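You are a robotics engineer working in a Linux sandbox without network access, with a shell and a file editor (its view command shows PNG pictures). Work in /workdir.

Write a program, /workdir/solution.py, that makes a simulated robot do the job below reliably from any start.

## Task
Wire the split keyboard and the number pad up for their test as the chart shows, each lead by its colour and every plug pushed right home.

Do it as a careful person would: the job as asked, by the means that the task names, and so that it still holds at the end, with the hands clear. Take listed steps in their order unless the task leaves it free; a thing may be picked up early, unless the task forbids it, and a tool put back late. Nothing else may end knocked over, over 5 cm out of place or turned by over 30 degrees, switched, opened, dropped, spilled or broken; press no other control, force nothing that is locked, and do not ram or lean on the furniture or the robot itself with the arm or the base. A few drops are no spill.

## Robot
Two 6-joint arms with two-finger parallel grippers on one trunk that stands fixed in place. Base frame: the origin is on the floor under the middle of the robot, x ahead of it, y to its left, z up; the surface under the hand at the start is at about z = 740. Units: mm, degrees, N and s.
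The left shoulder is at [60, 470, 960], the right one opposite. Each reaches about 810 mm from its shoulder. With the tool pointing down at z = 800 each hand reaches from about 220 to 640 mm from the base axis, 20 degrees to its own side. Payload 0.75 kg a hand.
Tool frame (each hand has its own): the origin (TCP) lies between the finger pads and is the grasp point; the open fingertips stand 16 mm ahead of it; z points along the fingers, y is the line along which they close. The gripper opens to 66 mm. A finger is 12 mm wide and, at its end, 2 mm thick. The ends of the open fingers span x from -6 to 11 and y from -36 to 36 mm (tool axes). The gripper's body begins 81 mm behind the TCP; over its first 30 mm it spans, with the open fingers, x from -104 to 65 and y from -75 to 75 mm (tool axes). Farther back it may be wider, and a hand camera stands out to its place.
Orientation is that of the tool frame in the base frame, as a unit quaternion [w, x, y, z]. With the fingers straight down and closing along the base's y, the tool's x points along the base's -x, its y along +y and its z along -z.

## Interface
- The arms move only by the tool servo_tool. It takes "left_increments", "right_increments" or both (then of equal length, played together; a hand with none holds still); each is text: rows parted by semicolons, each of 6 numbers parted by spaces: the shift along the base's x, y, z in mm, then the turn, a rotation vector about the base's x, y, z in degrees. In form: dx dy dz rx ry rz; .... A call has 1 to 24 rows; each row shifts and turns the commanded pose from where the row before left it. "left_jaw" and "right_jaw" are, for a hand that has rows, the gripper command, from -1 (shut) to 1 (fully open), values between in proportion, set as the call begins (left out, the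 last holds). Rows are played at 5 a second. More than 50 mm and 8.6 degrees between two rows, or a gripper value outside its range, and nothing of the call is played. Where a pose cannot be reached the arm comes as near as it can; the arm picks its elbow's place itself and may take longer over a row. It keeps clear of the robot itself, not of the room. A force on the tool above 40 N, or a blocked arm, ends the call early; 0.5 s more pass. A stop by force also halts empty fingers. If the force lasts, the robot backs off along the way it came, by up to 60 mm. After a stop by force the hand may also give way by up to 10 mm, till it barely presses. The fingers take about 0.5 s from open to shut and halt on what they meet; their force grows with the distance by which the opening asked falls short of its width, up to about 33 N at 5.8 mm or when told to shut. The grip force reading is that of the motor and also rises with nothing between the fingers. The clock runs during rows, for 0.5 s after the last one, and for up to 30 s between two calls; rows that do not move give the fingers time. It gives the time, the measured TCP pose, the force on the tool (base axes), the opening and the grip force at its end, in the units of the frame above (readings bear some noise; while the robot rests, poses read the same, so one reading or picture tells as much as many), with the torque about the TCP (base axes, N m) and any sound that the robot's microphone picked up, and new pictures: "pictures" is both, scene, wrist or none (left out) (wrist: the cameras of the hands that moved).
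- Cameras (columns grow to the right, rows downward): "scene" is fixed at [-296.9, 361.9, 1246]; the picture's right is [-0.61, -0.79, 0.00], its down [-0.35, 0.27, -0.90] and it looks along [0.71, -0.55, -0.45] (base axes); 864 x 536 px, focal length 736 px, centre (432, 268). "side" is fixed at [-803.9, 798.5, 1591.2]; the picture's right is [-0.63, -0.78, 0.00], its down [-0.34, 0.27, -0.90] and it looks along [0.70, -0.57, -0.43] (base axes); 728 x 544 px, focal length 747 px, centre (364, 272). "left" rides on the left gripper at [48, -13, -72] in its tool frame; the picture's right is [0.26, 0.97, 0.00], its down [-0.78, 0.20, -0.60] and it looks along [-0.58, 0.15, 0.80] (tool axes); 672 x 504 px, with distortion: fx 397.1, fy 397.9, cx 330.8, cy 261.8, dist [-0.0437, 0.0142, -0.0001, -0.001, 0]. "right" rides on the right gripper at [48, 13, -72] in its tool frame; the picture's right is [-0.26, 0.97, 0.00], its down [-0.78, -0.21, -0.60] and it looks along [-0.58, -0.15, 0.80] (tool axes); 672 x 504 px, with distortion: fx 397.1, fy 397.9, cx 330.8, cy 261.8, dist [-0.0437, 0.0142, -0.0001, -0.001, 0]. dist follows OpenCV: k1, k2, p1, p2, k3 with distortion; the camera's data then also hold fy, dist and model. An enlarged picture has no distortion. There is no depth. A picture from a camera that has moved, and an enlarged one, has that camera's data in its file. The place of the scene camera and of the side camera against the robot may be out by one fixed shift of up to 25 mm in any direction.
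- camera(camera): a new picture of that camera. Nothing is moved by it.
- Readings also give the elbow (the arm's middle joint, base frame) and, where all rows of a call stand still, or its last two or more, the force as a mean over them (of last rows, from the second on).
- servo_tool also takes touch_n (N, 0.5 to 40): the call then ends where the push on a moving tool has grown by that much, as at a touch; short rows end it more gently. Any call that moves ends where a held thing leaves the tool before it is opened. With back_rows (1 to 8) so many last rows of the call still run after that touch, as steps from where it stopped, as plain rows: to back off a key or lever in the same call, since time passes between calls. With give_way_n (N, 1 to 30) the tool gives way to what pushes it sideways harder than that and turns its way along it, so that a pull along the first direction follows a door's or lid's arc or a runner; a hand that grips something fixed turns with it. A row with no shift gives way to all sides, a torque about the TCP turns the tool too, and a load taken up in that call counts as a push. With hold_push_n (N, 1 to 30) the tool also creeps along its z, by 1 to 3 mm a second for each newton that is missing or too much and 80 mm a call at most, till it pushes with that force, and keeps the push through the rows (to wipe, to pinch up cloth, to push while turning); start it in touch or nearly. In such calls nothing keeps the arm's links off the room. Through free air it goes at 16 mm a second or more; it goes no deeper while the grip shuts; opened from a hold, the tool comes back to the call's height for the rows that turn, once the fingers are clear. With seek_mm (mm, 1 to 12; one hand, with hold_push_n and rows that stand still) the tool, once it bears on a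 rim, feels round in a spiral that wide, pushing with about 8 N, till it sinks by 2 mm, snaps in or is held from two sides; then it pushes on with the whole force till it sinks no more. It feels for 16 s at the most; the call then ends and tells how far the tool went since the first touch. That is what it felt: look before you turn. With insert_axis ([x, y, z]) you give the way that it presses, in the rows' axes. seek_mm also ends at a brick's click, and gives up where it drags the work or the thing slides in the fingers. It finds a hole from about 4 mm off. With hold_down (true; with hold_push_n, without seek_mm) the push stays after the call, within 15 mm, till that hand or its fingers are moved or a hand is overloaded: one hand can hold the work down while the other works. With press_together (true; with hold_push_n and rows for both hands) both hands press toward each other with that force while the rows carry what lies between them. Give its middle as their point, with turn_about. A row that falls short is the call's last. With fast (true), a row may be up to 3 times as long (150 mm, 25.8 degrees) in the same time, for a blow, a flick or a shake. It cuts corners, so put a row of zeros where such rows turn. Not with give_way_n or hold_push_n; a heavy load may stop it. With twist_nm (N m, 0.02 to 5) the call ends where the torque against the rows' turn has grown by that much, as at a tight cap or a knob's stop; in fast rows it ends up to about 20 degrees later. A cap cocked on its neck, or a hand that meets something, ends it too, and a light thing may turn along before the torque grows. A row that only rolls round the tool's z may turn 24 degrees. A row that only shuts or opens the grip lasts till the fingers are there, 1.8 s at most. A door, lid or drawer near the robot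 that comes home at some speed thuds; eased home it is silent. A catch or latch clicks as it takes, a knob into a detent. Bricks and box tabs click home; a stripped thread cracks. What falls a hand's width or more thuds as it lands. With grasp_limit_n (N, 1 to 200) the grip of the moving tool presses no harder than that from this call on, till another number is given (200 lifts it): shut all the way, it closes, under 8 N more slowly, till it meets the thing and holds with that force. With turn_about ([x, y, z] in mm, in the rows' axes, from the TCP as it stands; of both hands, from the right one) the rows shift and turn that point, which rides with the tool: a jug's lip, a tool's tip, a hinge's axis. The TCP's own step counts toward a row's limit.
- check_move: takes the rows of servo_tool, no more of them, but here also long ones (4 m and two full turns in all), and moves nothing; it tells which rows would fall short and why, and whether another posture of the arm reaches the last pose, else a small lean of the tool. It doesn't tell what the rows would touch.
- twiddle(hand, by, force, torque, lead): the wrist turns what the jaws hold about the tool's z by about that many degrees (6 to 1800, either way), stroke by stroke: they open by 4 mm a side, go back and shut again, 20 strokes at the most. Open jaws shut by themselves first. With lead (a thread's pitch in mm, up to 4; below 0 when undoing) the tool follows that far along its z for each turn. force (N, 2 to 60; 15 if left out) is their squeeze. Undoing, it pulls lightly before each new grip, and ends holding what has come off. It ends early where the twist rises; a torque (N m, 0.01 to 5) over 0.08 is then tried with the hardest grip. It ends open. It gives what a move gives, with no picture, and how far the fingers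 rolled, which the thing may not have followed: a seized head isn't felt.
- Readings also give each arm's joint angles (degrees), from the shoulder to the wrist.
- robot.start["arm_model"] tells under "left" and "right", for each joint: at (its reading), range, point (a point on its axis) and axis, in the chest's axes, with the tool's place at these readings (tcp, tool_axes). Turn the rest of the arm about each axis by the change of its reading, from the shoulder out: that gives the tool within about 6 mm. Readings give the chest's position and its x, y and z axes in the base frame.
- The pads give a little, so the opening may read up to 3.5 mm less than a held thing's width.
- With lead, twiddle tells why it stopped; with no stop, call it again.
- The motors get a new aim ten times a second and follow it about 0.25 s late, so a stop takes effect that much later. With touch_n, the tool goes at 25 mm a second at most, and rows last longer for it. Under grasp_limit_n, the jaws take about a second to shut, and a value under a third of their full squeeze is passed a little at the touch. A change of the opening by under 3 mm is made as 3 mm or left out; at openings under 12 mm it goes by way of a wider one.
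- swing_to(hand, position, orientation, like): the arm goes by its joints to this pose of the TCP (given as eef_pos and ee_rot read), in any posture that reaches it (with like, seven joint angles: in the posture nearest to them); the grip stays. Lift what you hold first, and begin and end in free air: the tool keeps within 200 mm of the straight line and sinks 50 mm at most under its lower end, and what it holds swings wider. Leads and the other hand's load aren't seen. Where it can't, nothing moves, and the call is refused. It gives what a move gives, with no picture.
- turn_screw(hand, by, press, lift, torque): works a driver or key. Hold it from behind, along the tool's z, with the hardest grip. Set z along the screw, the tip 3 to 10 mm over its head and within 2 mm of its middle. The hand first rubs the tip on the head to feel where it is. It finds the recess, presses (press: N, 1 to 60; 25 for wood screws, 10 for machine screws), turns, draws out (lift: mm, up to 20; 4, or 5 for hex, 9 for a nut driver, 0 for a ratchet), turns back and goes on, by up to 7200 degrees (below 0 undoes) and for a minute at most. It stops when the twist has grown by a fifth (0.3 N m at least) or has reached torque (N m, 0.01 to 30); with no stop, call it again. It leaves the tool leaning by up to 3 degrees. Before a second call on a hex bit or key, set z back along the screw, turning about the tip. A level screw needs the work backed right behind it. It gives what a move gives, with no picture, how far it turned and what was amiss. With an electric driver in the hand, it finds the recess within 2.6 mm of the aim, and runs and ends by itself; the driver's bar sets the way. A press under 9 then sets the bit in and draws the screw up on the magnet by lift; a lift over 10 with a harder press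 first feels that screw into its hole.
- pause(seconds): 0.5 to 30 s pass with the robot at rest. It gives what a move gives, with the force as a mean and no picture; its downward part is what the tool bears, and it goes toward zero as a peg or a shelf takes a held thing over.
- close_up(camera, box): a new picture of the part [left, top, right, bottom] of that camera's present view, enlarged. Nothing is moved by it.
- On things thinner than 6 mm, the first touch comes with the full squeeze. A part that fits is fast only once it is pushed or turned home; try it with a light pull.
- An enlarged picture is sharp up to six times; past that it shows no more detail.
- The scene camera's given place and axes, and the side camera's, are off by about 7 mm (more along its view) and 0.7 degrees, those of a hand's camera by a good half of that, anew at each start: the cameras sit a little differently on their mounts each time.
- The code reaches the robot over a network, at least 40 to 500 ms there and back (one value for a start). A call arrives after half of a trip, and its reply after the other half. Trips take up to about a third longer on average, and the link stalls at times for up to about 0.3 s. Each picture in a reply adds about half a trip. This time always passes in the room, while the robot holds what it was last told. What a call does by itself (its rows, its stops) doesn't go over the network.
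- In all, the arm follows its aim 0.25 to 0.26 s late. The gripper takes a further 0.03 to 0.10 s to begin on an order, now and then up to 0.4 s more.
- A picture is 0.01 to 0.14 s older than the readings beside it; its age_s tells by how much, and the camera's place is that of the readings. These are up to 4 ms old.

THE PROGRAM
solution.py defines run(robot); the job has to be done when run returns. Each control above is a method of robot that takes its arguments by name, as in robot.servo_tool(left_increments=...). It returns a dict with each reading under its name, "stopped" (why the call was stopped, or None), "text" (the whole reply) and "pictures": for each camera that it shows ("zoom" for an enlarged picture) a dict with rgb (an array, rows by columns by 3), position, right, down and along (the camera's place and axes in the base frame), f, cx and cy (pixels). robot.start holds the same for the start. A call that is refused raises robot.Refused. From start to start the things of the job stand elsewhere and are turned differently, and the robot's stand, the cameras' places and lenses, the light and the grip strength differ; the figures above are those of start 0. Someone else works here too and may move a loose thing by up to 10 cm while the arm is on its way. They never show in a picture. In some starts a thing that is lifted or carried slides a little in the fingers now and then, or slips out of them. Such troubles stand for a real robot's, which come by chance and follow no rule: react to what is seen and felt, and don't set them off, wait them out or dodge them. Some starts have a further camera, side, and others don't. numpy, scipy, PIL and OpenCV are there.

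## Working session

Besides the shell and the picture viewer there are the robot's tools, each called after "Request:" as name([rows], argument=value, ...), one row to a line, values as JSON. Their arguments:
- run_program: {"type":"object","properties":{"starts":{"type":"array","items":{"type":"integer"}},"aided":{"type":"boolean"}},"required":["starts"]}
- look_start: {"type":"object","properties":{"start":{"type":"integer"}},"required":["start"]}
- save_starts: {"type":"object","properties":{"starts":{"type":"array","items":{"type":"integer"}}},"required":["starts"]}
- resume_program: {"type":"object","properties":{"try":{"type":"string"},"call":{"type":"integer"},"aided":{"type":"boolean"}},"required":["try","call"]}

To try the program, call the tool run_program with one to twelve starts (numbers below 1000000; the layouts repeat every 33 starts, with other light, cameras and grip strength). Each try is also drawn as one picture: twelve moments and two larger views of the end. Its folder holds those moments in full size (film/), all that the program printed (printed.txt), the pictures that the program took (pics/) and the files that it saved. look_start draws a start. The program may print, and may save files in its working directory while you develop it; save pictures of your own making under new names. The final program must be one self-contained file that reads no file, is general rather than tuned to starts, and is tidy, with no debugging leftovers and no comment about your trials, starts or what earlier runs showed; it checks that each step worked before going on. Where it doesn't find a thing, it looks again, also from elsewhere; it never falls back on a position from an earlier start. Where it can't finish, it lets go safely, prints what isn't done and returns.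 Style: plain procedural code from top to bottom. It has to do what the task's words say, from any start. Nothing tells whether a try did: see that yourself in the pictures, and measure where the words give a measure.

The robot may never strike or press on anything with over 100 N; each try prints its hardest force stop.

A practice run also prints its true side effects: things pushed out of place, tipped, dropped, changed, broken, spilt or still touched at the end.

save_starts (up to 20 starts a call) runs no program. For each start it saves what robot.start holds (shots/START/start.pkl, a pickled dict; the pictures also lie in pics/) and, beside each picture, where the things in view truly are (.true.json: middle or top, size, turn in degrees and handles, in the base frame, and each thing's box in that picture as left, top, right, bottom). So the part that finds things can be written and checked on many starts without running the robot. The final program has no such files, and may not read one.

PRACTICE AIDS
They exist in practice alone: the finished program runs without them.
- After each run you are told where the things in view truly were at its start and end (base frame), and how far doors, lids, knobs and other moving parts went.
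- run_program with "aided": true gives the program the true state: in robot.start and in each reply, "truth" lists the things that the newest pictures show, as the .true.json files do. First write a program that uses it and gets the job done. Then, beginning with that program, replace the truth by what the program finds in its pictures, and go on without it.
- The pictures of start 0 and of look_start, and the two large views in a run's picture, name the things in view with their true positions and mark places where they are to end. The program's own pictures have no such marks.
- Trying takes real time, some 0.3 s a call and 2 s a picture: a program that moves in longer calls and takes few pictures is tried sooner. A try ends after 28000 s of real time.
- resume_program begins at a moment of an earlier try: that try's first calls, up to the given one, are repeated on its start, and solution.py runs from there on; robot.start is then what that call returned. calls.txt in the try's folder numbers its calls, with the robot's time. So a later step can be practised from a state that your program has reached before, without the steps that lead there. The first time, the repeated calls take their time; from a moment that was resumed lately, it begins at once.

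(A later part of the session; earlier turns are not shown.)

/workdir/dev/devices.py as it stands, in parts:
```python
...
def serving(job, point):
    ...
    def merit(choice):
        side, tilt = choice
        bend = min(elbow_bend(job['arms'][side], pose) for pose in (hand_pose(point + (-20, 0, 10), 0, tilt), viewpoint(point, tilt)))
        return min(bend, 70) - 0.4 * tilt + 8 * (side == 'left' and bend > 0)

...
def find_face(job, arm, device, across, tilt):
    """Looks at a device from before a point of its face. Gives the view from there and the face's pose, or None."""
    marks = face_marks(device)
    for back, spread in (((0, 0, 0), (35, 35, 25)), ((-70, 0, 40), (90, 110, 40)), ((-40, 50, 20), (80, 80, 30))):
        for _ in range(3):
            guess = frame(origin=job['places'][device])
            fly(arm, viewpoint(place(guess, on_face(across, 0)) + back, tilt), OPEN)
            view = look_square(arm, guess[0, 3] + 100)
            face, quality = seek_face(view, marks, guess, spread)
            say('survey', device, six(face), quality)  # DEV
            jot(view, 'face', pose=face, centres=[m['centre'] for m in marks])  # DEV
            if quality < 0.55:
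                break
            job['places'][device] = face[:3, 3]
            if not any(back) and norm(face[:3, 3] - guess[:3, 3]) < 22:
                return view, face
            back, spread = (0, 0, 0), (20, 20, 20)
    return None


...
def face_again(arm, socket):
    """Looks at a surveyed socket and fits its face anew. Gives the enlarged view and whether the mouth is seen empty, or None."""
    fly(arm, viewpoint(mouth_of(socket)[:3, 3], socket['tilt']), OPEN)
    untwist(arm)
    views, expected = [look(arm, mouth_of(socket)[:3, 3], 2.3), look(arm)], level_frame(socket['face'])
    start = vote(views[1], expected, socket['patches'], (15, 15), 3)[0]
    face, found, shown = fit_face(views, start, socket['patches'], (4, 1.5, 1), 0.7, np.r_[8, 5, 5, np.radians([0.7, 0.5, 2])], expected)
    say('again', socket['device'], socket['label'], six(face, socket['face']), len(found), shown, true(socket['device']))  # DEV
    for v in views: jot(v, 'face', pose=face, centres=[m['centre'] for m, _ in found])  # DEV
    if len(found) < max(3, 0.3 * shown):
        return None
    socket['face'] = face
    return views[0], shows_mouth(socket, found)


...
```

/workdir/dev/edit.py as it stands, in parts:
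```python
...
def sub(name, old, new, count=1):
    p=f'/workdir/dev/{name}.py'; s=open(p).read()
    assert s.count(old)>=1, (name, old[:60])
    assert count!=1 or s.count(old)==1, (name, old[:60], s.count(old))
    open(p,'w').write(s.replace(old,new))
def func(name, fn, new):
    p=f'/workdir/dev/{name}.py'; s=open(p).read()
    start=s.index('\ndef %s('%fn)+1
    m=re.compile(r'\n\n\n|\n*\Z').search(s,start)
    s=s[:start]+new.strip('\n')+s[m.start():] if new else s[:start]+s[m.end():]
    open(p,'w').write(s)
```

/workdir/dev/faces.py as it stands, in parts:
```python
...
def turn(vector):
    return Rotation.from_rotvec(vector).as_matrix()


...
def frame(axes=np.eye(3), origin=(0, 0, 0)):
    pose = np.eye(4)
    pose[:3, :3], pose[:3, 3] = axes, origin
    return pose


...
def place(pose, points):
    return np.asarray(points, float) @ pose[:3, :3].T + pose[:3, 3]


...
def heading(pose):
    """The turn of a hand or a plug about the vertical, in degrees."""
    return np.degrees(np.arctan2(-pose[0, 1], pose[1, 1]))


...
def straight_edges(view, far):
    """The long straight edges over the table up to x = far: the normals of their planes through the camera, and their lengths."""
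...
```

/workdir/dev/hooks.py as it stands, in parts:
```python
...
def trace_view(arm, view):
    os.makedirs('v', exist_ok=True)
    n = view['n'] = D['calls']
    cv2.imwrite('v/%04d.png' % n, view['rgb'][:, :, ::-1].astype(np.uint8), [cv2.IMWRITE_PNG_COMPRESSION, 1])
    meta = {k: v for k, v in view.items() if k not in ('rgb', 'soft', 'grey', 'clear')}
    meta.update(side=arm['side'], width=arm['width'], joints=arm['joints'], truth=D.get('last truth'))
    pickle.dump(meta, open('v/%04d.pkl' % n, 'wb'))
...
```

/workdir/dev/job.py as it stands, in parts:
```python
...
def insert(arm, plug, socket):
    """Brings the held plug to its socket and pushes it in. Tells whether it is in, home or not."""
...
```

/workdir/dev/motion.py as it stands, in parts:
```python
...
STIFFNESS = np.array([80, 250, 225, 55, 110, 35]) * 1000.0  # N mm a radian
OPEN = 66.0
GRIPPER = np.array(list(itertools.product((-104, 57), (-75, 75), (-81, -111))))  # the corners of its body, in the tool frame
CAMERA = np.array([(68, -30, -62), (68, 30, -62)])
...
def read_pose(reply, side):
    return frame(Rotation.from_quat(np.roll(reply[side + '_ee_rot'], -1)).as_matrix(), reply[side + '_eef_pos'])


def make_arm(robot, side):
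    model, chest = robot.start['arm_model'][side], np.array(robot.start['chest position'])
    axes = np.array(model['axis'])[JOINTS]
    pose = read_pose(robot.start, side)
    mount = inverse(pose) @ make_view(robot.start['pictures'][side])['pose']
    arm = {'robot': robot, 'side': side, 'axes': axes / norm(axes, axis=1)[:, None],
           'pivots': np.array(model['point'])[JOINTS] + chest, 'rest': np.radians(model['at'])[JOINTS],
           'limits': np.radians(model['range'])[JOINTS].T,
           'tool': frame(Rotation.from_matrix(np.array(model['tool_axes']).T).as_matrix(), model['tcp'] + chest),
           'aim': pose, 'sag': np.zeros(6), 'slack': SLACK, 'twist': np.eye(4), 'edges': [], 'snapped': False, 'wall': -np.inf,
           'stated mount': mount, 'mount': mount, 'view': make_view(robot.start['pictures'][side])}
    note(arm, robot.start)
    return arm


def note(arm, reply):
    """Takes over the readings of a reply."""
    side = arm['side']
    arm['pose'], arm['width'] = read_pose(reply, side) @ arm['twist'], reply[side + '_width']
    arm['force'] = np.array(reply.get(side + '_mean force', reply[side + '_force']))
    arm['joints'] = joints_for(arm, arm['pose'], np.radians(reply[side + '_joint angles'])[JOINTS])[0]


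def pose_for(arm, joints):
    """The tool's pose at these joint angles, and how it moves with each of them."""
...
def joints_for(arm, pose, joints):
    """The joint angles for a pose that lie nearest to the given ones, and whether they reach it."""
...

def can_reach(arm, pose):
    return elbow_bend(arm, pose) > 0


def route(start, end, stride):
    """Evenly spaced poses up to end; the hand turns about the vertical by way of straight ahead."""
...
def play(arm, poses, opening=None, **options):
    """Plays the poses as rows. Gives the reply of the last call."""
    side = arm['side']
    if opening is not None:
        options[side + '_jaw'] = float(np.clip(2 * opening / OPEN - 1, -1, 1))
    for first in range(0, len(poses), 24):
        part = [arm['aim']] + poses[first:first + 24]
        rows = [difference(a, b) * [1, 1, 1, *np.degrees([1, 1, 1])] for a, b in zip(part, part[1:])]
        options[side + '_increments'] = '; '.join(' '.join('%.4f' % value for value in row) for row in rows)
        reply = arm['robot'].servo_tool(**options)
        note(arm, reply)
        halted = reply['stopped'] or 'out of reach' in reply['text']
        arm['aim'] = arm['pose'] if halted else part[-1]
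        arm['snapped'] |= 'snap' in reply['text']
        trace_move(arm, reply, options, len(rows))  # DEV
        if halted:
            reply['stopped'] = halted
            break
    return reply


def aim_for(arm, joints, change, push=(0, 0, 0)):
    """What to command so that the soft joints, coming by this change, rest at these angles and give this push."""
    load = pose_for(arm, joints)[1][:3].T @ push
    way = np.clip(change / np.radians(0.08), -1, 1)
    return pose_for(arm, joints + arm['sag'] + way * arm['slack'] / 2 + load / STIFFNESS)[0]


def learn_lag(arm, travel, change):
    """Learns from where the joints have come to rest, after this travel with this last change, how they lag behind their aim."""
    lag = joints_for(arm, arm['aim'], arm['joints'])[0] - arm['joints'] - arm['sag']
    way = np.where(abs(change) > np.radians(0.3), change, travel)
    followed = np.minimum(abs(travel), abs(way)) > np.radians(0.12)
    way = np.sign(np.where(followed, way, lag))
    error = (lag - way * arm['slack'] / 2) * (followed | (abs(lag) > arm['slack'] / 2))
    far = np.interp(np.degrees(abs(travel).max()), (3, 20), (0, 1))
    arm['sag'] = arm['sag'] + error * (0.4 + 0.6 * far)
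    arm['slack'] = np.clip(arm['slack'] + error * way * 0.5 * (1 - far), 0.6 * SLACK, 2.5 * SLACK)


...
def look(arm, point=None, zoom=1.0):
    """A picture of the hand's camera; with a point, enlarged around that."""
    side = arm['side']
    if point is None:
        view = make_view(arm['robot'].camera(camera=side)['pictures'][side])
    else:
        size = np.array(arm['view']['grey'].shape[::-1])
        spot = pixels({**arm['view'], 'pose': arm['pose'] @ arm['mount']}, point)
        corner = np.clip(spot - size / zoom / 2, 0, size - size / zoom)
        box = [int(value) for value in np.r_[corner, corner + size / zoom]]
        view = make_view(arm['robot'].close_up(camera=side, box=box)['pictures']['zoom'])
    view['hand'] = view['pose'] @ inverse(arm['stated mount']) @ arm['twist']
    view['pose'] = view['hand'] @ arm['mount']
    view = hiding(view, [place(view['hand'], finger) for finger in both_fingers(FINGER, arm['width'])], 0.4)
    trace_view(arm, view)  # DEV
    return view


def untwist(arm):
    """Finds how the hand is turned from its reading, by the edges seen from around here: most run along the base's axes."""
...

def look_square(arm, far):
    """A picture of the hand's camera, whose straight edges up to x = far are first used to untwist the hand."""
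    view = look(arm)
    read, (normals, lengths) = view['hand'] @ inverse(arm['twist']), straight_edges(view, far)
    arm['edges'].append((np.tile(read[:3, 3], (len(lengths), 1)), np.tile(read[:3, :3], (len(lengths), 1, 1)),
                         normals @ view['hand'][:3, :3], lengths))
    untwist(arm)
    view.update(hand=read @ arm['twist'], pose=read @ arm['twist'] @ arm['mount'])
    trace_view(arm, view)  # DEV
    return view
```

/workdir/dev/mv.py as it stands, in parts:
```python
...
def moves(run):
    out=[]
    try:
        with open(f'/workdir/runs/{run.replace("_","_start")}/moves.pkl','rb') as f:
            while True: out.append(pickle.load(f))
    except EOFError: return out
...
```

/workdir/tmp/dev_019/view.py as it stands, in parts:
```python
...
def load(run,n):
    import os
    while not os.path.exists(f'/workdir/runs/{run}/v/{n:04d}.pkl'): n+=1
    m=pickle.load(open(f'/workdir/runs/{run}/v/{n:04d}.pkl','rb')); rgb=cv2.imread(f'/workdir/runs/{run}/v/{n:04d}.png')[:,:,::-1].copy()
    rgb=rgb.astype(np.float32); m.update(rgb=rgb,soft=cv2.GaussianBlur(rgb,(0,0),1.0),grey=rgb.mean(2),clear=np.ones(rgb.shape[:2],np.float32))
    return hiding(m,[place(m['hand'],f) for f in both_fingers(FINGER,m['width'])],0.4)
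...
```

```bash
cd /workdir/dev; cat faces.py; cat fingers.py
```

```text
"""Wires the split keyboard and the number pad up for their test, as the chart shows.

All seeing is done with the hands' cameras. Lengths are in millimetres; a pose is a 4 x 4 matrix in the base frame.
"""
import itertools

import cv2
import numpy as np
from numpy.linalg import inv as inverse, norm
from PIL import Image, ImageDraw, ImageFont
from scipy.spatial.transform import Rotation
import sys; sys.path.insert(0, '/workdir/dev'); from hooks import *  # DEV

# ---------------------------------------------------------------- geometry and pictures


def turn(vector):
    return Rotation.from_rotvec(vector).as_matrix()


def turn_vector(matrix):
    return Rotation.from_matrix(matrix).as_rotvec()


def frame(axes=np.eye(3), origin=(0, 0, 0)):
    pose = np.eye(4)
    pose[:3, :3], pose[:3, 3] = axes, origin
    return pose


def nudge(step):
    """A small change of pose, from a shift and a rotation vector."""
    return frame(turn(step[3:]), step[:3])


def gap(start, end):
    """The step of the nudge that takes one frame to the other."""
    change = inverse(start) @ end
    return np.r_[change[:3, 3], turn_vector(change[:3, :3])]


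def place(pose, points):
    return np.asarray(points, float) @ pose[:3, :3].T + pose[:3, 3]


def moved(pose, shift):
    return frame(pose[:3, :3], pose[:3, 3] + shift)


def heading(pose):
    """The turn of a hand or a plug about the vertical, in degrees."""
    return np.degrees(np.arctan2(-pose[0, 1], pose[1, 1]))


def solve(misses, step, doubt, rounds=4):
    """Robust least squares: misses gives rows of errors in units of their noise; step is expected within doubt of zero."""
    for _ in range(rounds):
        now = misses(step)
        slope = np.stack([(misses(step + 1e-3 * unit) - now).ravel() * 1e3 for unit in np.diag(doubt)], 1)
        change = np.zeros(len(step))
        for width in (8, 4, 2):
            left = now + (slope @ change).reshape(now.shape)
            weighted = slope.T * np.repeat(1 / (1 + (left ** 2).sum(1) / width ** 2), now.shape[1])
            change = -np.linalg.solve(weighted @ slope + np.eye(len(step)), weighted @ now.ravel() + step / doubt)
        step = step + change * doubt
    return step


def make_view(picture):
    """A picture with its camera's data; 'clear' is 1 where nothing on the hand hides the view."""
    rgb = picture['rgb'].astype(np.float32)
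    axes = np.array([picture['right'], picture['down'], picture['along']]).T
    return {'rgb': rgb, 'soft': cv2.GaussianBlur(rgb, (0, 0), 1.0), 'grey': rgb.mean(axis=2),
            'clear': np.ones(rgb.shape[:2], np.float32),
            'pose': frame(Rotation.from_matrix(axes).as_matrix(), picture['position']),
            'focal': np.array([picture['f'], picture.get('fy', picture['f'])]),
            'centre': np.array([picture['cx'], picture['cy']]),
            'dist': np.array(picture.get('dist', np.zeros(5)), float)}


def pixels(view, points):
    local = place(inverse(view['pose']), points)
    flat = np.clip(local[..., :2] / np.maximum(local[..., 2:], 1.0), -2, 2)
    x, y = flat[..., 0], flat[..., 1]
    k1, k2, p1, p2, k3 = view['dist']
    r2 = x * x + y * y
    radial = 1 + r2 * (k1 + r2 * (k2 + r2 * k3))
    bent = np.stack([x * radial + 2 * p1 * x * y + p2 * (r2 + 2 * x * x),
                     y * radial + p1 * (r2 + 2 * y * y) + 2 * p2 * x * y], -1)
    return bent * view['focal'] + view['centre']


def sample(image, spots):
    return cv2.remap(image, spots.astype(np.float32), None, cv2.INTER_LINEAR)


def hiding(view, solids, margin):
    """The view, less what these convex solids hide; the margin is in millimetres at the fingertips."""
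    hidden = np.zeros(view['clear'].shape, np.uint8)
    for corners in solids:
        cv2.fillConvexPoly(hidden, cv2.convexHull(np.int32(np.round(pixels(view, corners)))), 1)
    size = 2 * int(margin * view['focal'][0] / 95) + 1
    return {**view, 'clear': view['clear'] * (cv2.dilate(hidden, np.ones((size, size))) == 0)}


def straight_edges(view, far):
    """The long straight edges over the table up to x = far: the normals of their planes through the camera, and their lengths."""
    grey = np.uint8(np.clip(view['grey'] * 120 / np.median(view['grey']), 0, 255))
    ends = cv2.createLineSegmentDetector().detect(grey)[0].reshape(-1, 2, 2)
    flat = cv2.undistortPoints(((ends - view['centre']) / view['focal']).reshape(-1, 1, 2), np.eye(3), view['dist'])
    rays = np.dstack([flat.reshape(-1, 2, 2), np.ones((len(ends), 2))]) @ view['pose'][:3, :3].T
    eye, middles, lengths = view['pose'][:3, 3], rays.mean(1), norm(ends[:, 0] - ends[:, 1], axis=1)
    keep = (lengths > 25) & (middles[:, 0] * (eye[2] - 800) < middles[:, 2] * (eye[0] - far))
    keep &= sample(cv2.erode(view['clear'], np.ones((7, 7))), ends.mean(1)[:, None])[:, 0] > 0.99
    normals = np.cross(rays[keep, 0], rays[keep, 1])
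    return normals / norm(normals, axis=1)[:, None], lengths[keep]


# ---------------------------------------------------------------- the faces of the devices
# A face's frame: origin in its middle, level with the sockets; x into the device, z up.
# Sockets: kind and place across. Words: place across and down, width, height. Screws and plate: half their width.

MOUTHS = {'small jack': (4.7, 4.7), 'large jack': (7.6, 7.6), 'power': (6.7, 6.7),
          'narrow usb': (9.6, 3.7), 'wide usb': (13.2, 5.7)}
FACES = {
    'right half': {'sockets': {'LINK': ('small jack', 35)}, 'screws': 55,
                   'words': [('LINK', 20.05, -0.22, 13.8, 4.5)]},
    'left half': {'sockets': {'LINK': ('small jack', -35), 'USB': ('narrow usb', 35)}, 'screws': 55,
                  'words': [('LINK', -19.7, -0.22, 13.8, 4.5), ('USB', 20.1, -0.22, 13.6, 4.6)]},
    'number pad': {'sockets': {'USB': ('narrow usb', 10)}, 'screws': 41,
                   'words': [('USB', -5.15, -0.22, 13.6, 4.6)]},
    'tester': {'sockets': {'PAD': ('wide usb', -72), 'KEYS': ('wide usb', -24),
                           'MIC': ('large jack', 24), 'POWER': ('power', 72)}, 'plate': 96,
               'words': [('PAD', -71.8, -15.3, 21.4, 7.6), ('KEYS', -23.9, -15.3, 28.7, 7.8),
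                         ('MIC', 23.9, -15.3, 19.1, 7.8), ('POWER', 71.9, -15.2, 32.2, 6.2),
                         ('KEY', -50.4, 25, 23.9, 8.3), ('MATRIX', -12, 25, 44.9, 8.3), ('TESTER', 38.5, 25, 48, 8.3)]},
    'microphone': {'sockets': {'OUT': ('large jack', 0)}, 'plate': 28.05,
                   'words': [('OUT', 0.05, -15.3, 23, 7.8), ('MICROPHONE', -0.2, 25.05, 49.9, 5.4)]},
    'supply': {'sockets': {'OUT': ('power', 0)}, 'plate': 31,
               'words': [('OUT', 0.05, -15.3, 23, 7.8), ('SUPPLY', -8, 25.2, 37.5, 6.8)]},
}
FINE = 6.0  # pixels a millimetre, in pictures of a face


def on_face(across, down, depth=0.0):
    return np.array([depth, -across, -down], float)


def face_marks(device):
    """What there is to know a face by: for each mark its name, its centre, its look and how exactly it can be placed."""
    face, marks = FACES[device], []

    def add(name, centre, ink, error):
        look = -cv2.GaussianBlur(ink.astype(np.float32), (0, 0), 0.25 * FINE)
        marks.append({'name': name, 'centre': centre, 'look': look, 'error': error})

    def canvas(width, height):
        return np.meshgrid(*[np.arange(-int(size * FINE / 2), int(size * FINE / 2) + 1) / FINE for size in (width, height)])

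    def soft(inside):
        return np.clip(inside * FINE + 0.5, 0, 1)

    def oval(width, height, margin):
        u, v = canvas(width + 2 * margin, height + 2 * margin)
        return soft((1 - np.hypot(2 * u / width, 2 * v / height)) * height / 2)

    for text, across, down, width, height in face['words']:
        sheet = Image.new('L', (90 * len(text), 130))
        ImageDraw.Draw(sheet).text((10, 10), text, 255, ImageFont.load_default(80), stroke_width=2)
        size = (int(width * FINE / 2) * 2 + 1, int(height * FINE / 2) * 2 + 1)
        ink = np.array(sheet.crop(sheet.getbbox()).resize(size, Image.BOX)) / 255
        add('word', on_face(across, down), np.pad(ink, int(1.5 * FINE)), 0.2)
    for kind, across in face['sockets'].values():
        width, height = MOUTHS[kind]
        u, v = canvas(width + 4, height + 4)
        slot = soft(width / 2 - abs(u)) * soft(height / 2 - abs(v))
        add('mouth', on_face(across, 0), slot if 'usb' in kind else oval(width, height, 2), 0.06)
    if 'screws' in face:
        for side in (-1, 1):
            add('screw', on_face(side * face['screws'], -11.65, 5), oval(4.5, 3.5, 1.3), 0.15)
    else:
        u, v = canvas(8, 8)
        for side, (level, end) in itertools.product((-1, 1), ((-24.1, -1), (33.65, 1))):
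            add('corner', on_face(side * (face['plate'] - 2), level), 1 - soft(2 - side * u) * soft(2 - end * v), 0.1)
    return marks


def flatten(view, layer, face, centre, half_size, density=FINE):
    """A layer of the view as it falls on a plane parallel to the face, around a centre."""
    u, v = np.meshgrid(*[np.arange(-half, half + 1) / density for half in half_size])
    return sample(view[layer], pixels(view, place(face, centre + np.stack([0 * u, -u, -v], -1))))


def half_size_of(mark):
    return np.array(mark['look'].shape[::-1]) // 2


def view_of(views, face, mark):
    """The first of the views that shows the mark, or None."""
    return next((view for view in views
                 if flatten(view, 'clear', face, mark['centre'], half_size_of(mark) // 3, FINE / 3).mean() > 0.9), None)


def likeness(view, face, mark, reach, density=FINE):
    """How like the mark the picture is, for each shift within reach."""
    half = np.ceil(half_size_of(mark) * density / FINE).astype(int)
    look = cv2.resize(mark['look'], tuple(2 * half + 1), interpolation=cv2.INTER_AREA)
    seen = flatten(view, 'grey', face, mark['centre'], half + np.round(np.array(reach) * density).astype(int), density)
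    contrast = cv2.matchTemplate(seen, look - look.mean(), cv2.TM_CCORR) / (look.std() * look.size)
    return cv2.matchTemplate(seen, look, cv2.TM_CCOEFF_NORMED) * np.clip(contrast / 3, 0, 1)


def peak(score):
    """Where a map of scores is highest, counted from its middle, and how high."""
    row, column = np.unravel_index(np.argmax(score), score.shape)
    at = np.array([column, row], float)
    for axis, line in enumerate((score[row], score[:, column])):
        i = int(at[axis])
        if 0 < i < len(line) - 1:
            at[axis] += 0.5 * (line[i - 1] - line[i + 1]) / (line[i - 1] - 2 * line[i] + line[i + 1] - 1e-9)
    return at - np.array(score.shape[::-1]) // 2, score[row, column]


def vote(view, face, marks, reach, density=1.5):
    """The face, slid in its plane to where most of its marks are seen, and how strongly they agree."""
    slack = np.ones((3, 3))
    total = sum(cv2.dilate(np.clip(likeness(view, face, mark, reach, density) - 0.3, 0, 1) ** 2, slack) * mark['look'].size ** 0.25
                for mark in marks)
    shift, score = peak(cv2.blur(total, slack.shape))
    return face @ frame(origin=on_face(*shift / density)), score


def fit_face(views, face, marks, reaches, least, doubt, prior=None):
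    """The face's pose from its marks, in views from one place; also the marks that agree, with their scores, and how many are in view."""
    prior = face if prior is None else prior
    eye = views[0]['pose'][:3, 3]
    for reach in reaches:
        shown = [(mark, view) for mark in marks if (view := view_of(views, face, mark))]
        found = [(mark, *peak(likeness(view, face, mark, (reach, reach)))) for mark, view in shown]
        found = [(mark, shift / FINE, score) for mark, shift, score in found if score > least]
        if not found:
            return face, [], len(shown)
        centres = np.array([mark['centre'] for mark, _, _ in found])
        errors = np.array([[mark['error'] * max(1, reach)] for mark, _, _ in found])
        seen = place(face, [mark['centre'] + on_face(*shift) for mark, shift, _ in found])

        def misses(step):
            back = inverse(prior @ nudge(step))
            start, rays = place(back, eye), (seen - eye) @ back[:3, :3].T
            return (centres - start - rays * (centres[:, :1] - start[0]) / rays[:, :1])[:, 1:]

        step = solve(lambda step: misses(step) / errors, gap(prior, face), doubt)
        face = prior @ nudge(step)
    D['misses'] = [(m['name'], m['centre'], miss, s) for (m, _, s), miss in zip(found, misses(step))]  # DEV
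    return face, [(mark, score) for (mark, _, score), miss in zip(found, misses(step)) if norm(miss) < 0.7], len(shown)


def seek_face(view, marks, guess, spread):
    """Searches for a face within a spread (depth, across, down) of a guess. Gives its pose and a quality from 0 to 1."""
    ray = guess[:3, 3] - view['pose'][:3, 3]
    steps = int(np.ceil(spread[0] / ray[0] / 0.07))
    tried = [vote(view, moved(guess, ray * (np.exp(0.07 * step) - 1)) @ frame(turn([roll, 0, 0])), marks, spread[1:])
             for step in range(-steps, steps + 1) for roll in np.radians([-6, -3, 0, 3, 6])]
    fits = []
    for face, _ in sorted(tried, key=lambda trial: -trial[1])[:4]:
        face, found, shown = fit_face([view], face, marks, (3, 2, 5, 1), 0.55, np.r_[20, 20, 20, np.radians([1, 1, 4])], frame(origin=face[:3, 3]))
        fits.append((face, sum(score for _, score in found) / max(shown, 3.5, 0.5 * len(marks))))
    return max(fits, key=lambda fit: fit[1])


def face_patches(views, face, marks):
    """The marks as small pieces of the picture of a face, to know it again by when the fingers hide most of it."""
    patches = []
    for mark in marks:
        wide, high = half_size_of(mark)
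        pieces = max(1, round(wide / (3.5 * FINE))) if mark['name'] == 'word' else 1
        for piece in range(pieces):
            patch = {**mark, 'centre': mark['centre'] + on_face((2 * piece + 1 - pieces) * wide / pieces / FINE, 0),
                     'look': mark['look'][:, :2 * (wide // pieces) + 1]}
            view = view_of(views, face, patch)
            seen = flatten(view, 'grey', face, patch['centre'], half_size_of(patch)) if view else np.zeros(1)
            if seen.std() > 2 and seen.min() > 0:
                patches.append({**patch, 'look': seen, 'error': min(mark['error'], 0.1)})
            elif pieces == 1:
                patches.append({**mark, 'error': 0.2})
    return patches
from plugs import *  # DEV

# ---------------------------------------------------------------- the fingers, in the tool frame

TOE, HEEL = np.array([-2.1, 0, 15.7]), np.array([7.6, 0, 16])  # the corners of a fingertip, far from the camera and near it
PINCH = np.array([2.75, 0, 11.5])  # where the axis of a held plug passes between the fingertips
FINGER = np.array([TOE, HEEL, (-2.1, 2.1, 15.7), (7.6, 2.1, 16), (-9, 1.9, -4), (11.9, 10.2, -4), (-19.5, 4.8, -34),
                   (16, 3.4, -24), (16.2, 18.3, -24), (-28, 7, -58), (20, 7, -50), (22, 36, -58)])  # y counts from its pad


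def both_fingers(points, width):
    return [(points + (0, width / 2, 0)) * (1, side, 1) for side in (1, -1)]


def fit_mount(view, width):
    """The camera's true place on the hand, from the outline of the fingertips in a view given in the tool frame, and a quality."""
    near, far = both_fingers(FINGER[[[4, 0], [0, 1], [3, 5]]], width)
    lines = np.vstack([near, far[:, ::-1]])
    points = (lines[:, :1] + np.diff(lines, axis=1) * np.linspace(0.1, 0.9, 12)[:, None]).reshape(-1, 3)
    along = np.diff(pixels(view, lines), axis=1)[:, 0]
    outs = np.repeat(along[:, ::-1] * [1, -1] / norm(along, axis=1)[:, None], 12, 0)
    local = place(inverse(view['pose']), points)
    shifts = np.mgrid[-11:11.1:0.8, -11:11.1:0.8, -18:18.1:2].reshape(3, -1).T
    spots = pixels(view, place(view['pose'], local + shifts[:, None]))
    light = np.log(view['soft'].mean(2) + 8)
    contrast = np.clip(sample(light, spots + 3 * outs) - sample(light, spots - 3 * outs), -0.2, 0.2).mean(1)
    step = np.r_[shifts[contrast.argmax()], 0, 0, 0]

    def seen(step):
        return pixels(view, place(view['pose'] @ nudge(step), local))

    def misses(step):
        return (((seen(step) - edges) * outs).sum(1) * sharp * 4 / reach)[:, None]

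    for reach in (6, 4, 3):
        edges, sharp, _ = find_edges(view, 'black', seen(step), outs, np.zeros(len(outs), bool), reach)
        step = solve(misses, step, np.r_[4, 4, 6, np.radians([0.3] * 3)], 2)
    return view['pose'] @ inverse(nudge(step)), np.mean(sharp * (abs(misses(step)[:, 0]) < 1))
```

```bash
cd /workdir/dev; cat plugs.py; cat build.py edit.py log.sh mv.py picks.py
```

```text
from faces import *  # DEV

# ---------------------------------------------------------------- the plugs
# A plug's frame: origin in its shoulder, where the pin leaves the body; x toward the tip, z up.

TABLE = 740.0
BODY, BOOT = 28.0, 10.0  # the lengths of a plug's body and of the boot behind it
MIDDLE = np.array([-BODY / 2, 0, 0])
CORD = 4.5  # the thickness of a lead
BODIES = {'small jack': (10.87, 10.87), 'large jack': (14.83, 14.83), 'power': (11.86, 11.86),
          'narrow usb': (15, 8.9), 'wide usb': (16, 9.9)}  # width, height
PINS = {'small jack': (14, 3.4, 3.4), 'large jack': (30, 6.25, 6.25), 'power': (9.5, 5.5, 5.5),
        'narrow usb': (6.5, 8.3, 2.6), 'wide usb': (9, 12, 4.6)}  # length, width, height
TINTS = {'red': (1, -1, 0), 'yellow': (0, 1, -1), 'blue': (-1, 0, 1),
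         'white': (1 / 3, 1 / 3, 1 / 3), 'black': (-1 / 3, -1 / 3, -1 / 3)}  # mixes of red, green and blue that grow with each colour


def plug_parts(kind):
    """The corner points of the convex parts of a plug: body, boot and pin."""
    (width, height), (length, broad, thick) = BODIES[kind], PINS[kind]
    angles = np.radians(np.arange(0, 360, 15) + 7.5)
    circle = np.stack([np.cos(angles), np.sin(angles)], 1)

    def ring(x, width, height, radius):
        return np.c_[np.full(len(angles), x), np.sign(circle) * [width / 2 - radius, height / 2 - radius] + radius * circle]

    flat = 'usb' in kind
    bevel = 1.4 if flat else 1.1
    body = [ring(x, width - 2 * less, height - 2 * less, (bevel if flat else width / 2) - less)
            for depth, less in ((0, bevel), (0.3 * bevel, 0.3 * bevel), (bevel, 0)) for x in (-depth, depth - BODY)]
    boot = [ring(x, 2 * radius, 2 * radius, radius) for x, radius in ((-BODY, 3.8), (-BODY - BOOT, 2.8))]
    pin = [ring(x, broad - 2 * less, thick - 2 * less, 0.1 if flat else broad / 2 - less)
           for x, less in ((0, 0), (length - 2, 0), (length, 0.7 if flat else 0.25 * broad))]
    return [np.vstack(part) for part in (body, boot, pin)]


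def outline(view, pose, parts, spacing):
    """Points on the visible outline of a plug, their outward directions in the picture, and which lie on the pin."""
    shown = [pixels(view, place(pose, part)).astype(np.float32) for part in parts]
    hulls = [cv2.convexHull(spots, returnPoints=False)[:, 0] for spots in shown]
    rims = [spots[hull] for spots, hull in zip(shown, hulls)]
    from_ahead = place(inverse(pose), view['pose'][:3, 3])[0] > 0
    rows = []
    for index, (part, hull, rim) in enumerate(zip(parts, hulls, rims)):
        covers = rims[:1] if index else rims[1:2 + from_ahead]
        ring = np.vstack([rim, rim[:1]])
        run = np.r_[0, np.cumsum(norm(np.diff(ring, axis=0), axis=1))]
        for at in np.arange(spacing / 2, run[-1], spacing):
            k = np.searchsorted(run, at) - 1
            share = (at - run[k]) / (run[k + 1] - run[k])
            out = (ring[k + 1] - ring[k])[::-1] * [1, -1] / (run[k + 1] - run[k])
            probe = tuple(map(float, ring[k] + share * (ring[k + 1] - ring[k]) + 2 * out))
            point = part[hull[k]] * (1 - share) + part[hull[(k + 1) % len(hull)]] * share
            if point[0] > 0.5 - BODY - BOOT and all(cv2.pointPolygonTest(cover, probe, False) < 0 for cover in covers):
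                rows.append(np.r_[point, out, index])
    rows = np.reshape(rows, (-1, 6))
    return rows[:, :3], rows[:, 3:5], rows[:, 5] == 2


def find_edges(view, colour, spots, outs, on_pin, reach):
    """For each point of an outline: where the nearest sharp edge lies, how sharp it is (0 to 1), and whether it is in view."""
    steps = np.arange(-int(reach) - 2, int(reach) + 3)
    sides = np.stack([-outs[:, 1], outs[:, 0]], 1)
    grid = spots[:, None] + steps[None, :, None] * outs[:, None]
    rgb = np.mean([cv2.remap(view['soft'], (grid + k * sides[:, None]).astype(np.float32), None, cv2.INTER_LINEAR,
                             borderMode=cv2.BORDER_REPLICATE) for k in (-3, -1.5, 0, 1.5, 3)], 0)
    level, own = rgb.mean(2), rgb @ TINTS[colour]
    fall = np.where(on_pin[:, None], abs(level[:, :-2] - level[:, 2:]), own[:, :-2] - own[:, 2:]) / (level.mean(1, keepdims=True) + 15)
    crests = np.clip(fall[:, 1:-1], 0, None) * (fall[:, 1:-1] >= fall[:, :-2]) * (fall[:, 1:-1] > fall[:, 2:])
    best = np.argmax(np.sqrt(crests) * np.exp(-0.5 * (steps[2:-2] / reach) ** 2), 1)
    rows = np.arange(len(spots))
    before, at, after = (fall[rows, best + k] for k in range(3))
    offset = steps[2:-2][best] + np.clip(0.5 * (before - after) / (before - 2 * at + after - 1e-9), -1, 1)
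    shown = sample(view['clear'], spots[:, None] + np.array([-3, 3])[:, None] * outs[:, None]).min(1) > 0.99
    return spots + outs * offset[:, None], shown * crests[rows, best] ** 2 / (crests[rows, best] ** 2 + 0.06 ** 2), shown


def fit_plug(view, kind, colour, guess, doubt):
    """The pose of a plug from its outline, and the share of that outline that the picture bears out."""
    parts, middle, step = plug_parts(kind), frame(origin=MIDDLE), np.zeros(6)

    def posed(step):
        return guess @ middle @ nudge(step) @ inverse(middle)

    def offsets(step):
        return ((pixels(view, place(posed(step), points)) - edges) * outs).sum(1) / scale

    for reach in (3, 2, 1.5, 1, 0.6, 0.4):
        scale = view['focal'][0] / norm(posed(step)[:3, 3] - view['pose'][:3, 3])
        points, outs, on_pin = outline(view, posed(step), parts, 1.2 * scale)
        if len(points) < 8:
            return guess, 0.0
        edges, sharp, shown = find_edges(view, colour, pixels(view, place(posed(step), points)), outs, on_pin, max(2, reach * scale))
        weight = sharp * np.where(on_pin, 0.6 if 'usb' in kind else 0.3, 1) / (reach / 4)
        step = solve(lambda step: (offsets(step) * weight)[:, None], step, doubt, 2)
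    return posed(step), (sharp * np.exp(-0.5 * (offsets(step) / max(0.25, 0.9 / scale)) ** 2)).sum() / max(shown.sum(), 0.3 * len(shown))


def table_map(view, plane, low, high, density=1):
    """The view as it falls on a part of a frame's x-y plane (rows along x), and where it is clear."""
    x, y = np.meshgrid(*[np.arange(start, end, 1 / density) for start, end in zip(low, high)], indexing='ij')
    spots = pixels(view, place(plane, np.stack([x, y, 0 * x], -1)))
    return sample(view['rgb'], spots), cv2.erode(np.float32(sample(view['clear'], spots) > 0.99), np.ones((3, 3)))


def colour_share(rgb, clear, colour):
    """From 0 to 1: whether a pixel of a map of the table may have a lead's colour."""
    light = rgb.mean(2)
    if colour not in ('white', 'black'):
        return clear * np.clip((rgb @ TINTS[colour] / (light + 8) - (0.5 if colour == 'red' else 0.3)) / 0.2, 0, 1)
    plain = clear * np.clip((0.45 - np.ptp(rgb, axis=2) / (light + 15)) / 0.1, 0, 1)
    sign = 1 if colour == 'white' else -1
    even = cv2.morphologyEx(clear * sign * np.log((cv2.blur(light, (3, 3)) + 8) / (np.median(light) + 8)), cv2.MORPH_CLOSE, np.ones((7, 7)))
    return plain * np.clip((cv2.morphologyEx(even, cv2.MORPH_TOPHAT, np.ones((35, 35))) - 0.08) / 0.15, 0, 1)


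def spot_plugs(view, kind, colour, low, high):
    """Where plugs of a colour seem to lie in a part of the table: (score, pose), the best first."""
    width, height = BODIES[kind]
    level, eye = TABLE + height / 2, view['pose'][:3, 3]
    rgb, clear = table_map(view, frame(origin=(0, 0, level)), low, high)
    own = np.float32(colour_share(rgb, clear, colour))
    seeds = 2 * np.argwhere(cv2.blur(own, (5, 5))[::2, ::2] > 0.6)
    if not len(seeds):
        return []
    rgb = cv2.GaussianBlur(rgb, (0, 0), 0.7)
    rise = np.stack(np.gradient(rgb @ TINTS[colour]), -1) / (rgb.mean(2, keepdims=True) + 10)
    rise = cv2.GaussianBlur(np.float32(clear[..., None] * rise / np.hypot(norm(rise, axis=2, keepdims=True), 0.07)), (0, 0), 0.8)
    layers, nearby = np.dstack([rise, own, 1 - clear]), cv2.dilate(cv2.blur(own, (3, 3)), np.ones((15, 15)))
    # Edges of the plug seen from above: place along it, half-width there, half-height there; ends have a half-width of zero.
    end = BODY / 2
    edges = [(x, width / 2, height / 2) for x in np.linspace(3 - end, end - 3, 5)]
    edges += [(-end - x, radius, radius) for x, radius in ((6, 3.2), (14, CORD / 2), (20, CORD / 2))]
    slopes, yaws = (seeds + low - eye[:2]) / (eye[2] - level), np.radians(np.arange(0, 360, 6))
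    scores = np.zeros((len(seeds), len(yaws)))
    for k, yaw in enumerate(yaws):
        along, across = turn([0, 0, yaw])[:2, :2].T

        def at(points, image=layers):
            return sample(image, (seeds[:, None] + points)[..., ::-1])

        def falling(points, out):
            seen = at(points)
            return np.clip(-seen[..., :2] @ out, 0, 1) + 0.25 * seen[..., 3]

        x, side, top = np.transpose(edges)
        slant = abs(slopes @ across)[:, None]
        reach = np.where((side != top) & ('usb' in kind), side + 0.8 * top * slant, np.hypot(side, top * slant))
        flanks = [falling(x[:, None] * along + sign * reach[..., None] * across, sign * across) for sign in (-1, 1)]
        reach = end + 0.3 * height * abs(slopes @ along)[:, None, None]
        corners = np.outer((-1, 1), across) * (width / 2 - 2)
        ends = [falling(sign * reach * along + corners, sign * along).mean(1) for sign in (-1, 1)]
        filled = at(np.outer((-9, -3, 3, 9), along))[..., 2:].sum(2).mean(1)
        cord = at(np.outer((-1, 1), along) * (end + 42), nearby) @ (1, -1)
        parts = [flank[:, :5].mean(1) for flank in flanks] + [np.mean(flanks, (0, 2), where=np.arange(8) > 4), np.mean(ends, 0)]
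        scores[:, k] = np.prod(parts, 0) ** 0.25 * filled * (1 + 0.1 * cord)
    best, found = scores.max(1), []
    for index in np.argsort(-best)[:np.sum(best > 0.35)]:
        if all(norm(seeds[index] - seeds[other]) > 16 for other in found):
            found.append(index)
    return [(best[k], frame(turn([0, 0, yaws[scores[k].argmax()]]), np.r_[seeds[k] + low, level]) @ frame(origin=-MIDDLE))
            for k in found]


def level_frame(pose):
    return frame(turn([0, 0, np.radians(heading(pose))]), pose[:3, 3])


def clutter_around(plug, views):
    """The points, in a plug's level frame, where other things have sharp edges; the first view that shows a place counts."""
    parts = [place(plug['pose'], part) for part in plug_parts(plug['kind'])]
    sharp, known = False, False
    for view in views:
        rgb, clear = table_map(hiding(view, parts, 0.4), level_frame(plug['pose']), (-160, -120), (60, 120), 2)
        steep = 2 * np.hypot(*np.gradient(np.log(cv2.GaussianBlur(rgb, (0, 0), 0.7) + 12), axis=(0, 1))).max(2)
        clear = cv2.erode(clear, np.ones((2, 2))) > 0
        sharp, known = np.where(known, sharp, clear & (steep > 0.2)), known | clear
    return np.argwhere(sharp) / 2 + (-160, -120)
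"""Concatenates the modules into one self-contained file."""
import re, sys
out = []
for name in 'faces plugs fingers motion devices table job'.split():
    for line in open(f'/workdir/dev/{name}.py').read().split('\n'):
        if '# DEV-ALT' in line:
            line = re.match(' *', line).group() + line.split('# DEV-ALT')[1].strip()
        elif line.endswith('# DEV'):
            continue
        out.append(line)
text = '\n'.join(out)
text = re.sub(r'\n+(# -{20,})', r'\n\n\n\1', text)
text = re.sub(r'\n{4,}', '\n\n\n', text).rstrip('\n') + '\n'
open(sys.argv[1] if len(sys.argv) > 1 else '/workdir/tmp/built.py', 'w').write(text)
print(len(text.split('\n')), 'lines')
import re
def sub(name, old, new, count=1):
    p=f'/workdir/dev/{name}.py'; s=open(p).read()
    assert s.count(old)>=1, (name, old[:60])
    assert count!=1 or s.count(old)==1, (name, old[:60], s.count(old))
    open(p,'w').write(s.replace(old,new))
def func(name, fn, new):
    p=f'/workdir/dev/{name}.py'; s=open(p).read()
    start=s.index('\ndef %s('%fn)+1
    m=re.compile(r'\n\n\n|\n*\Z').search(s,start)
    s=s[:start]+new.strip('\n')+s[m.start():] if new else s[:start]+s[m.end():]
    open(p,'w').write(s)
#!/bin/bash
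# log.sh RUN_START [pattern]: the main lines of a try
f=/workdir/runs/${1/_/_start}/out.txt
grep -v '^    #' $f | grep -E "${2:-^(ORDER|PLUG|PICK|MOVE|SWEEP|TRY|PUSH|gap|gripped|BACK|RESULT|CHECKP)}" | sed -E 's/np\.(float64|int32)//g; s/array//g; s/, dtype=int32//g; s/  +/ /g; s/(\.[0-9])[0-9]+ /\1 /g' | tr -d "'" | cut -c1-${3:-150}
import pickle,numpy as np
np.set_printoptions(precision=1,suppress=True,linewidth=200)
def moves(run):
    out=[]
    try:
        with open(f'/workdir/runs/{run.replace("_","_start")}/moves.pkl','rb') as f:
            while True: out.append(pickle.load(f))
    except EOFError: return out
if __name__=='__main__':
    import sys
    a,b=int(sys.argv[2]),int(sys.argv[3])
    for m in moves(sys.argv[1]):
        if a<=m['n']<=b: print(m['n'],m['side'][0],m['pose'][:3,3],'want',np.degrees(m['want']),'got',np.degrees(m['got']),'sag',np.degrees(m['sag']),str(m['stopped'])[:20])
import sys,re
for run in sys.argv[1:]:
    L=open(f'/workdir/runs/{run.replace("_","_start")}/out.txt').read().split('\n'); n=0
    for l in L:
        m=re.match(r'    #(\d+)',l)
        if m: n=int(m.group(1)); last=l
        if l.startswith('PLUG'): plug=' '.join(l.split()[1:4]).rstrip(' [')[:12]
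        if l.startswith('PICK'): pick=l.split()[1][0]+str([round(float(x)) for x in re.findall(r': (-?[\d.]+)',l)][:4]+[round(float(l.split()[-1][:-1]))]); n0=n; down=''
        if l.startswith('   fit'): fit=l
        if l.startswith('down ['): down=[round(float(x),1) for x in l[6:-1].split()][:3]; F=re.search(r'F \[.*?\]',last).group(); z=re.search(r'at \[(.*?)\]',last).group(1).split()[2]
        if l.startswith('gripped') and ('False' in l or len(sys.argv)==2):
            v=re.search(r'\[(.*?)\] ([\d.]+)',fit); p=[round(float(x),1) for x in v.group(1).split()]
            print(run,n0,plug,pick,'plug',p,v.group(2),'down',down,'z',z,re.sub(r' +',' ',F),l.split()[1:3])
```

```bash
cd /workdir && rm -rf tmp/dev_020 && cp -r dev tmp/dev_020 && cd dev && cat > /tmp/e1.py <<'EOF'
from edit import *
sub('motion', "OPEN = 66.0\n", "MISREAD = np.radians([0.7, 0.5, 0.7, 3, 2, 3])  # how far a joint may truly stand from its reading\nOPEN = 66.0\n")
sub('motion', "'twist': np.eye(4), 'edges'", "'offsets': np.zeros(6), 'edges'")
func('motion', 'note', '''
def note(arm, reply):
    """Takes over the readings of a reply. 'read' and 'aim' are poses as the robot counts them; 'pose' and 'joints' are corrected."""
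    side = arm['side']
    arm['read'], arm['width'] = read_pose(reply, side), reply[side + '_width']
    arm['force'] = np.array(reply.get(side + '_mean force', reply[side + '_force']))  # DEV
    arm['joints'] = joints_for(arm, arm['read'], np.radians(reply[side + '_joint angles'])[JOINTS])[0] + arm['offsets']
    arm['pose'] = pose_for(arm, arm['joints'])[0]
''')
func('motion', 'elbow_bend', '''
def wrist_room(joints):
    """The angle by which the wrist could bend back before it comes too near to straight, where it would spin round."""
    return joints[4] * np.cos(joints[3]) + 9 * (joints[4] * np.sin(joints[3])) ** 2 - np.radians(8)


def bent(arm, pose, joints):
    """The pose, tilted back as far as the wrist needs, and its joint angles that lie nearest to the given ones."""
    for _ in range(5):
        found = joints_for(arm, pose, joints)[0]
        if wrist_room(found) > -0.01:
            break
        pose = frame(turn(-0.7 * wrist_room(found) * pose_for(arm, joints * (1, 1, 1, 0, 0, 0))[1][3:, 4]) @ pose[:3, :3], pose[:3, 3])
    return pose, found


def posture(arm, pose):
    """The joint angles for a pose, or None if a joint has no room there or the gripper would meet the stand or the wall."""
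    x, y, _ = place(pose, GRIPPER).min(0)
    if x < (180 if pose[2, 3] < 800 else 150) or y < arm['wall'] + 5:
        return None
    out, sense = pose[:3, 3] - arm['pivots'][0], arm['axes'][0, 2]
    swing = np.degrees(np.arctan2(out[1], out[0])) * sense
    joints, reached = joints_for(arm, pose, np.radians([swing, 30, 90, 0, 55, swing - sense * heading(pose)]))
    return joints if reached and np.minimum(joints - arm['limits'][0], arm['limits'][1] - joints).min() > np.radians(4) else None
''')
func('motion', 'can_reach', '''
def can_reach(arm, pose):
    joints = posture(arm, pose)
    return joints is not None and wrist_room(joints) > np.radians(2)
''')
sub('motion', "arm['aim'] = arm['pose'] if halted else part[-1]", "arm['aim'] = arm['read'] if halted else part[-1]")
sub('motion', "return pose_for(arm, joints + arm['sag'] + way", "return pose_for(arm, joints - arm['offsets'] + arm['sag'] + way")
sub('motion', "lag = joints_for(arm, arm['aim'], arm['joints'])[0] - arm['joints'] - arm['sag']", "lag = joints_for(arm, arm['aim'], arm['joints'])[0] + arm['offsets'] - arm['joints'] - arm['sag']")
sub('motion', "arm['sag'] = arm['sag'] + error * (0.4 + 0.6 * far)", "arm['sag'] = np.clip(arm['sag'] + error * (0.4 + 0.6 * far), -SAG, SAG)")
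sub('motion', "view['hand'] = view['pose'] @ inverse(arm['stated mount']) @ arm['twist']", "view['hand'] = view['pose'] @ inverse(arm['read'] @ arm['stated mount']) @ arm['pose']")
func('motion', 'untwist', '''
def fit_offsets(arm):
    """How far the joints stand from their readings, by the edges seen so far: most run along the base's axes."""
    offsets = np.zeros(6)
    for width in np.radians([5, 3, 2, 1.2, 0.8, 0.5, 0.5, 0.4]):
        rows = [np.c_[np.eye(6), offsets] / MISREAD[:, None]]
        for joints, normals, lengths in arm['edges']:
            pose, slope = pose_for(arm, joints + offsets)
            normals = normals @ pose[:3, :3].T
            axes = np.eye(3)[abs(normals).argmin(1)]
            misses = (normals * axes).sum(1)
            weights = np.sqrt(lengths / 100) / np.radians(1) / (1 + (misses / width) ** 2)
            rows.append(np.c_[np.cross(normals, axes) @ slope[3:], misses] * weights[:, None])
        rows = np.vstack(rows)
        offsets = offsets - np.linalg.lstsq(rows[:, :6], rows[:, 6], rcond=None)[0]
    return offsets
''')
func('motion', 'look_square', '''
def look_square(arm, far):
    """A picture of the hand's camera, whose straight edges up to x = far are first used to correct the joints' readings."""
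    view, joints = look(arm), arm['joints'] - arm['offsets']
    normals, lengths = straight_edges(view, far)
    arm['edges'].append((joints, normals @ view['hand'][:3, :3], lengths))
    arm['offsets'] = fit_offsets(arm)
    arm['joints'] = joints + arm['offsets']
    arm['pose'] = pose_for(arm, arm['joints'])[0]
    view.update(hand=arm['pose'], pose=arm['pose'] @ arm['mount'])
    say('offsets', arm['side'], np.degrees(arm['offsets']))  # DEV
    trace_view(arm, view)  # DEV
    return view
''')
sub('devices', "    untwist(arm)\n", "")
EOF
PYTHONPATH=. python /tmp/e1.py
python - <<'EOF'
import sys; sys.path.insert(0,'/workdir/dev')
from mv import *
import glob
for run in ['020_9','020_30','020_4','020_0']:
    M=moves(run)
    for side in ('left','right'):
        S=np.degrees([m['sag'] for m in M if m['side']==side])
        print(run,side,'sag pct 1/50/99',np.percentile(S,[1,50,99],axis=0).round(1).tolist())
s=pickle.load(open(glob.glob('/workdir/shots/0/start.pkl')[0],'rb'))
print(s['arm_model']['right'])
EOF
```

```text
020_9 left sag pct 1/50/99 [[-1.0, -1.1, -3.7, -1.6, -2.2, -1.6], [-0.0, 0.3, -1.3, -0.3, 0.5, -0.1], [0.6, 1.6, 0.9, 1.1, 2.1, 1.4]]
020_9 right sag pct 1/50/99 [[-1.5, -2.2, -2.5, -3.3, -2.4, -1.6], [0.1, -0.2, -1.0, -0.3, 0.6, 0.2], [1.0, 1.5, 2.5, 1.5, 1.5, 3.2]]
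020_30 left sag pct 1/50/99 [[-1.5, 0.2, -3.9, -2.6, -1.7, -2.1], [-0.5, 1.4, -1.9, 0.8, 0.5, -1.0], [0.4, 2.5, 0.3, 1.6, 1.8, 2.3]]
020_30 right sag pct 1/50/99 [[-1.3, -1.1, -1.5, -5.2, -2.4, -23.4], [0.3, 0.2, -0.3, -0.1, -0.3, 0.1], [1.3, 1.4, 1.3, 23.2, 1.0, 5.6]]
020_4 left sag pct 1/50/99 [[-0.4, -1.9, -3.1, -5.4, -4.5, -1.0], [0.1, 0.1, -0.1, -0.0, -0.3, -0.2], [1.0, 1.4, 3.2, 1.4, 1.8, 6.2]]
020_4 right sag pct 1/50/99 [[-1.1, -1.5, -3.5, -7.0, -3.7, -2.0], [-0.0, 0.1, -0.1, 0.1, -1.2, -0.2], [12.0, 2.3, 2.0, 3.1, 0.7, 6.0]]
020_0 left sag pct 1/50/99 [[-4.9, -2.5, -2.5, -3.4, -3.7, -2.5], [-0.1, 0.7, -0.8, 0.0, -0.2, -0.1], [0.6, 2.7, 3.8, 2.0, 1.2, 3.8]]
020_0 right sag pct 1/50/99 [[-0.7, -0.9, -3.9, -7.2, -3.0, -2.1], [0.1, 0.2, -0.5, -0.2, 0.0, 0.3], [5.1, 2.8, 0.9, 1.9, 2.1, 8.1]]
{'at': [20.71, -5.14, 0.0, 95.63, 0.05, 90.5, 20.88], 'range': [[-175.0, 175.0], [-104.0, 70.0], [0.0, 0.0], [2.0, 178.0], [-175.0, 175.0], [-105.0, 126.0], [-175.0, 175.0]], 'point': [[60.0, -470.0, -48.0], [60.0, -470.0, 0.0], [60.0, -470.0, 0.0], [90.3, -458.5, 304.1], [277.4, -387.8, 302.4], [370.9, -352.4, 301.5], [369.2, -353.0, 196.8]], 'axis': [[0.0, 0.0, 1.0], [-0.3537, 0.9354, 0.0], [0.0, 0.0, 0.0], [-0.3537, 0.9354, 0.0], [0.9353, 0.3537, -0.0086], [-0.3537, 0.9354, 0.0009], [-0.0165, -0.0053, -0.9998]], 'slides': [False, False, False, False, False, False, False], 'tcp': [367.7, -353.5, 101.8], 'tool_axes': [[-0.9999, 0.0037, 0.0157], [0.0037, 1.0, -0.0054], [-0.0157, -0.0053, -0.9999]]}
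```

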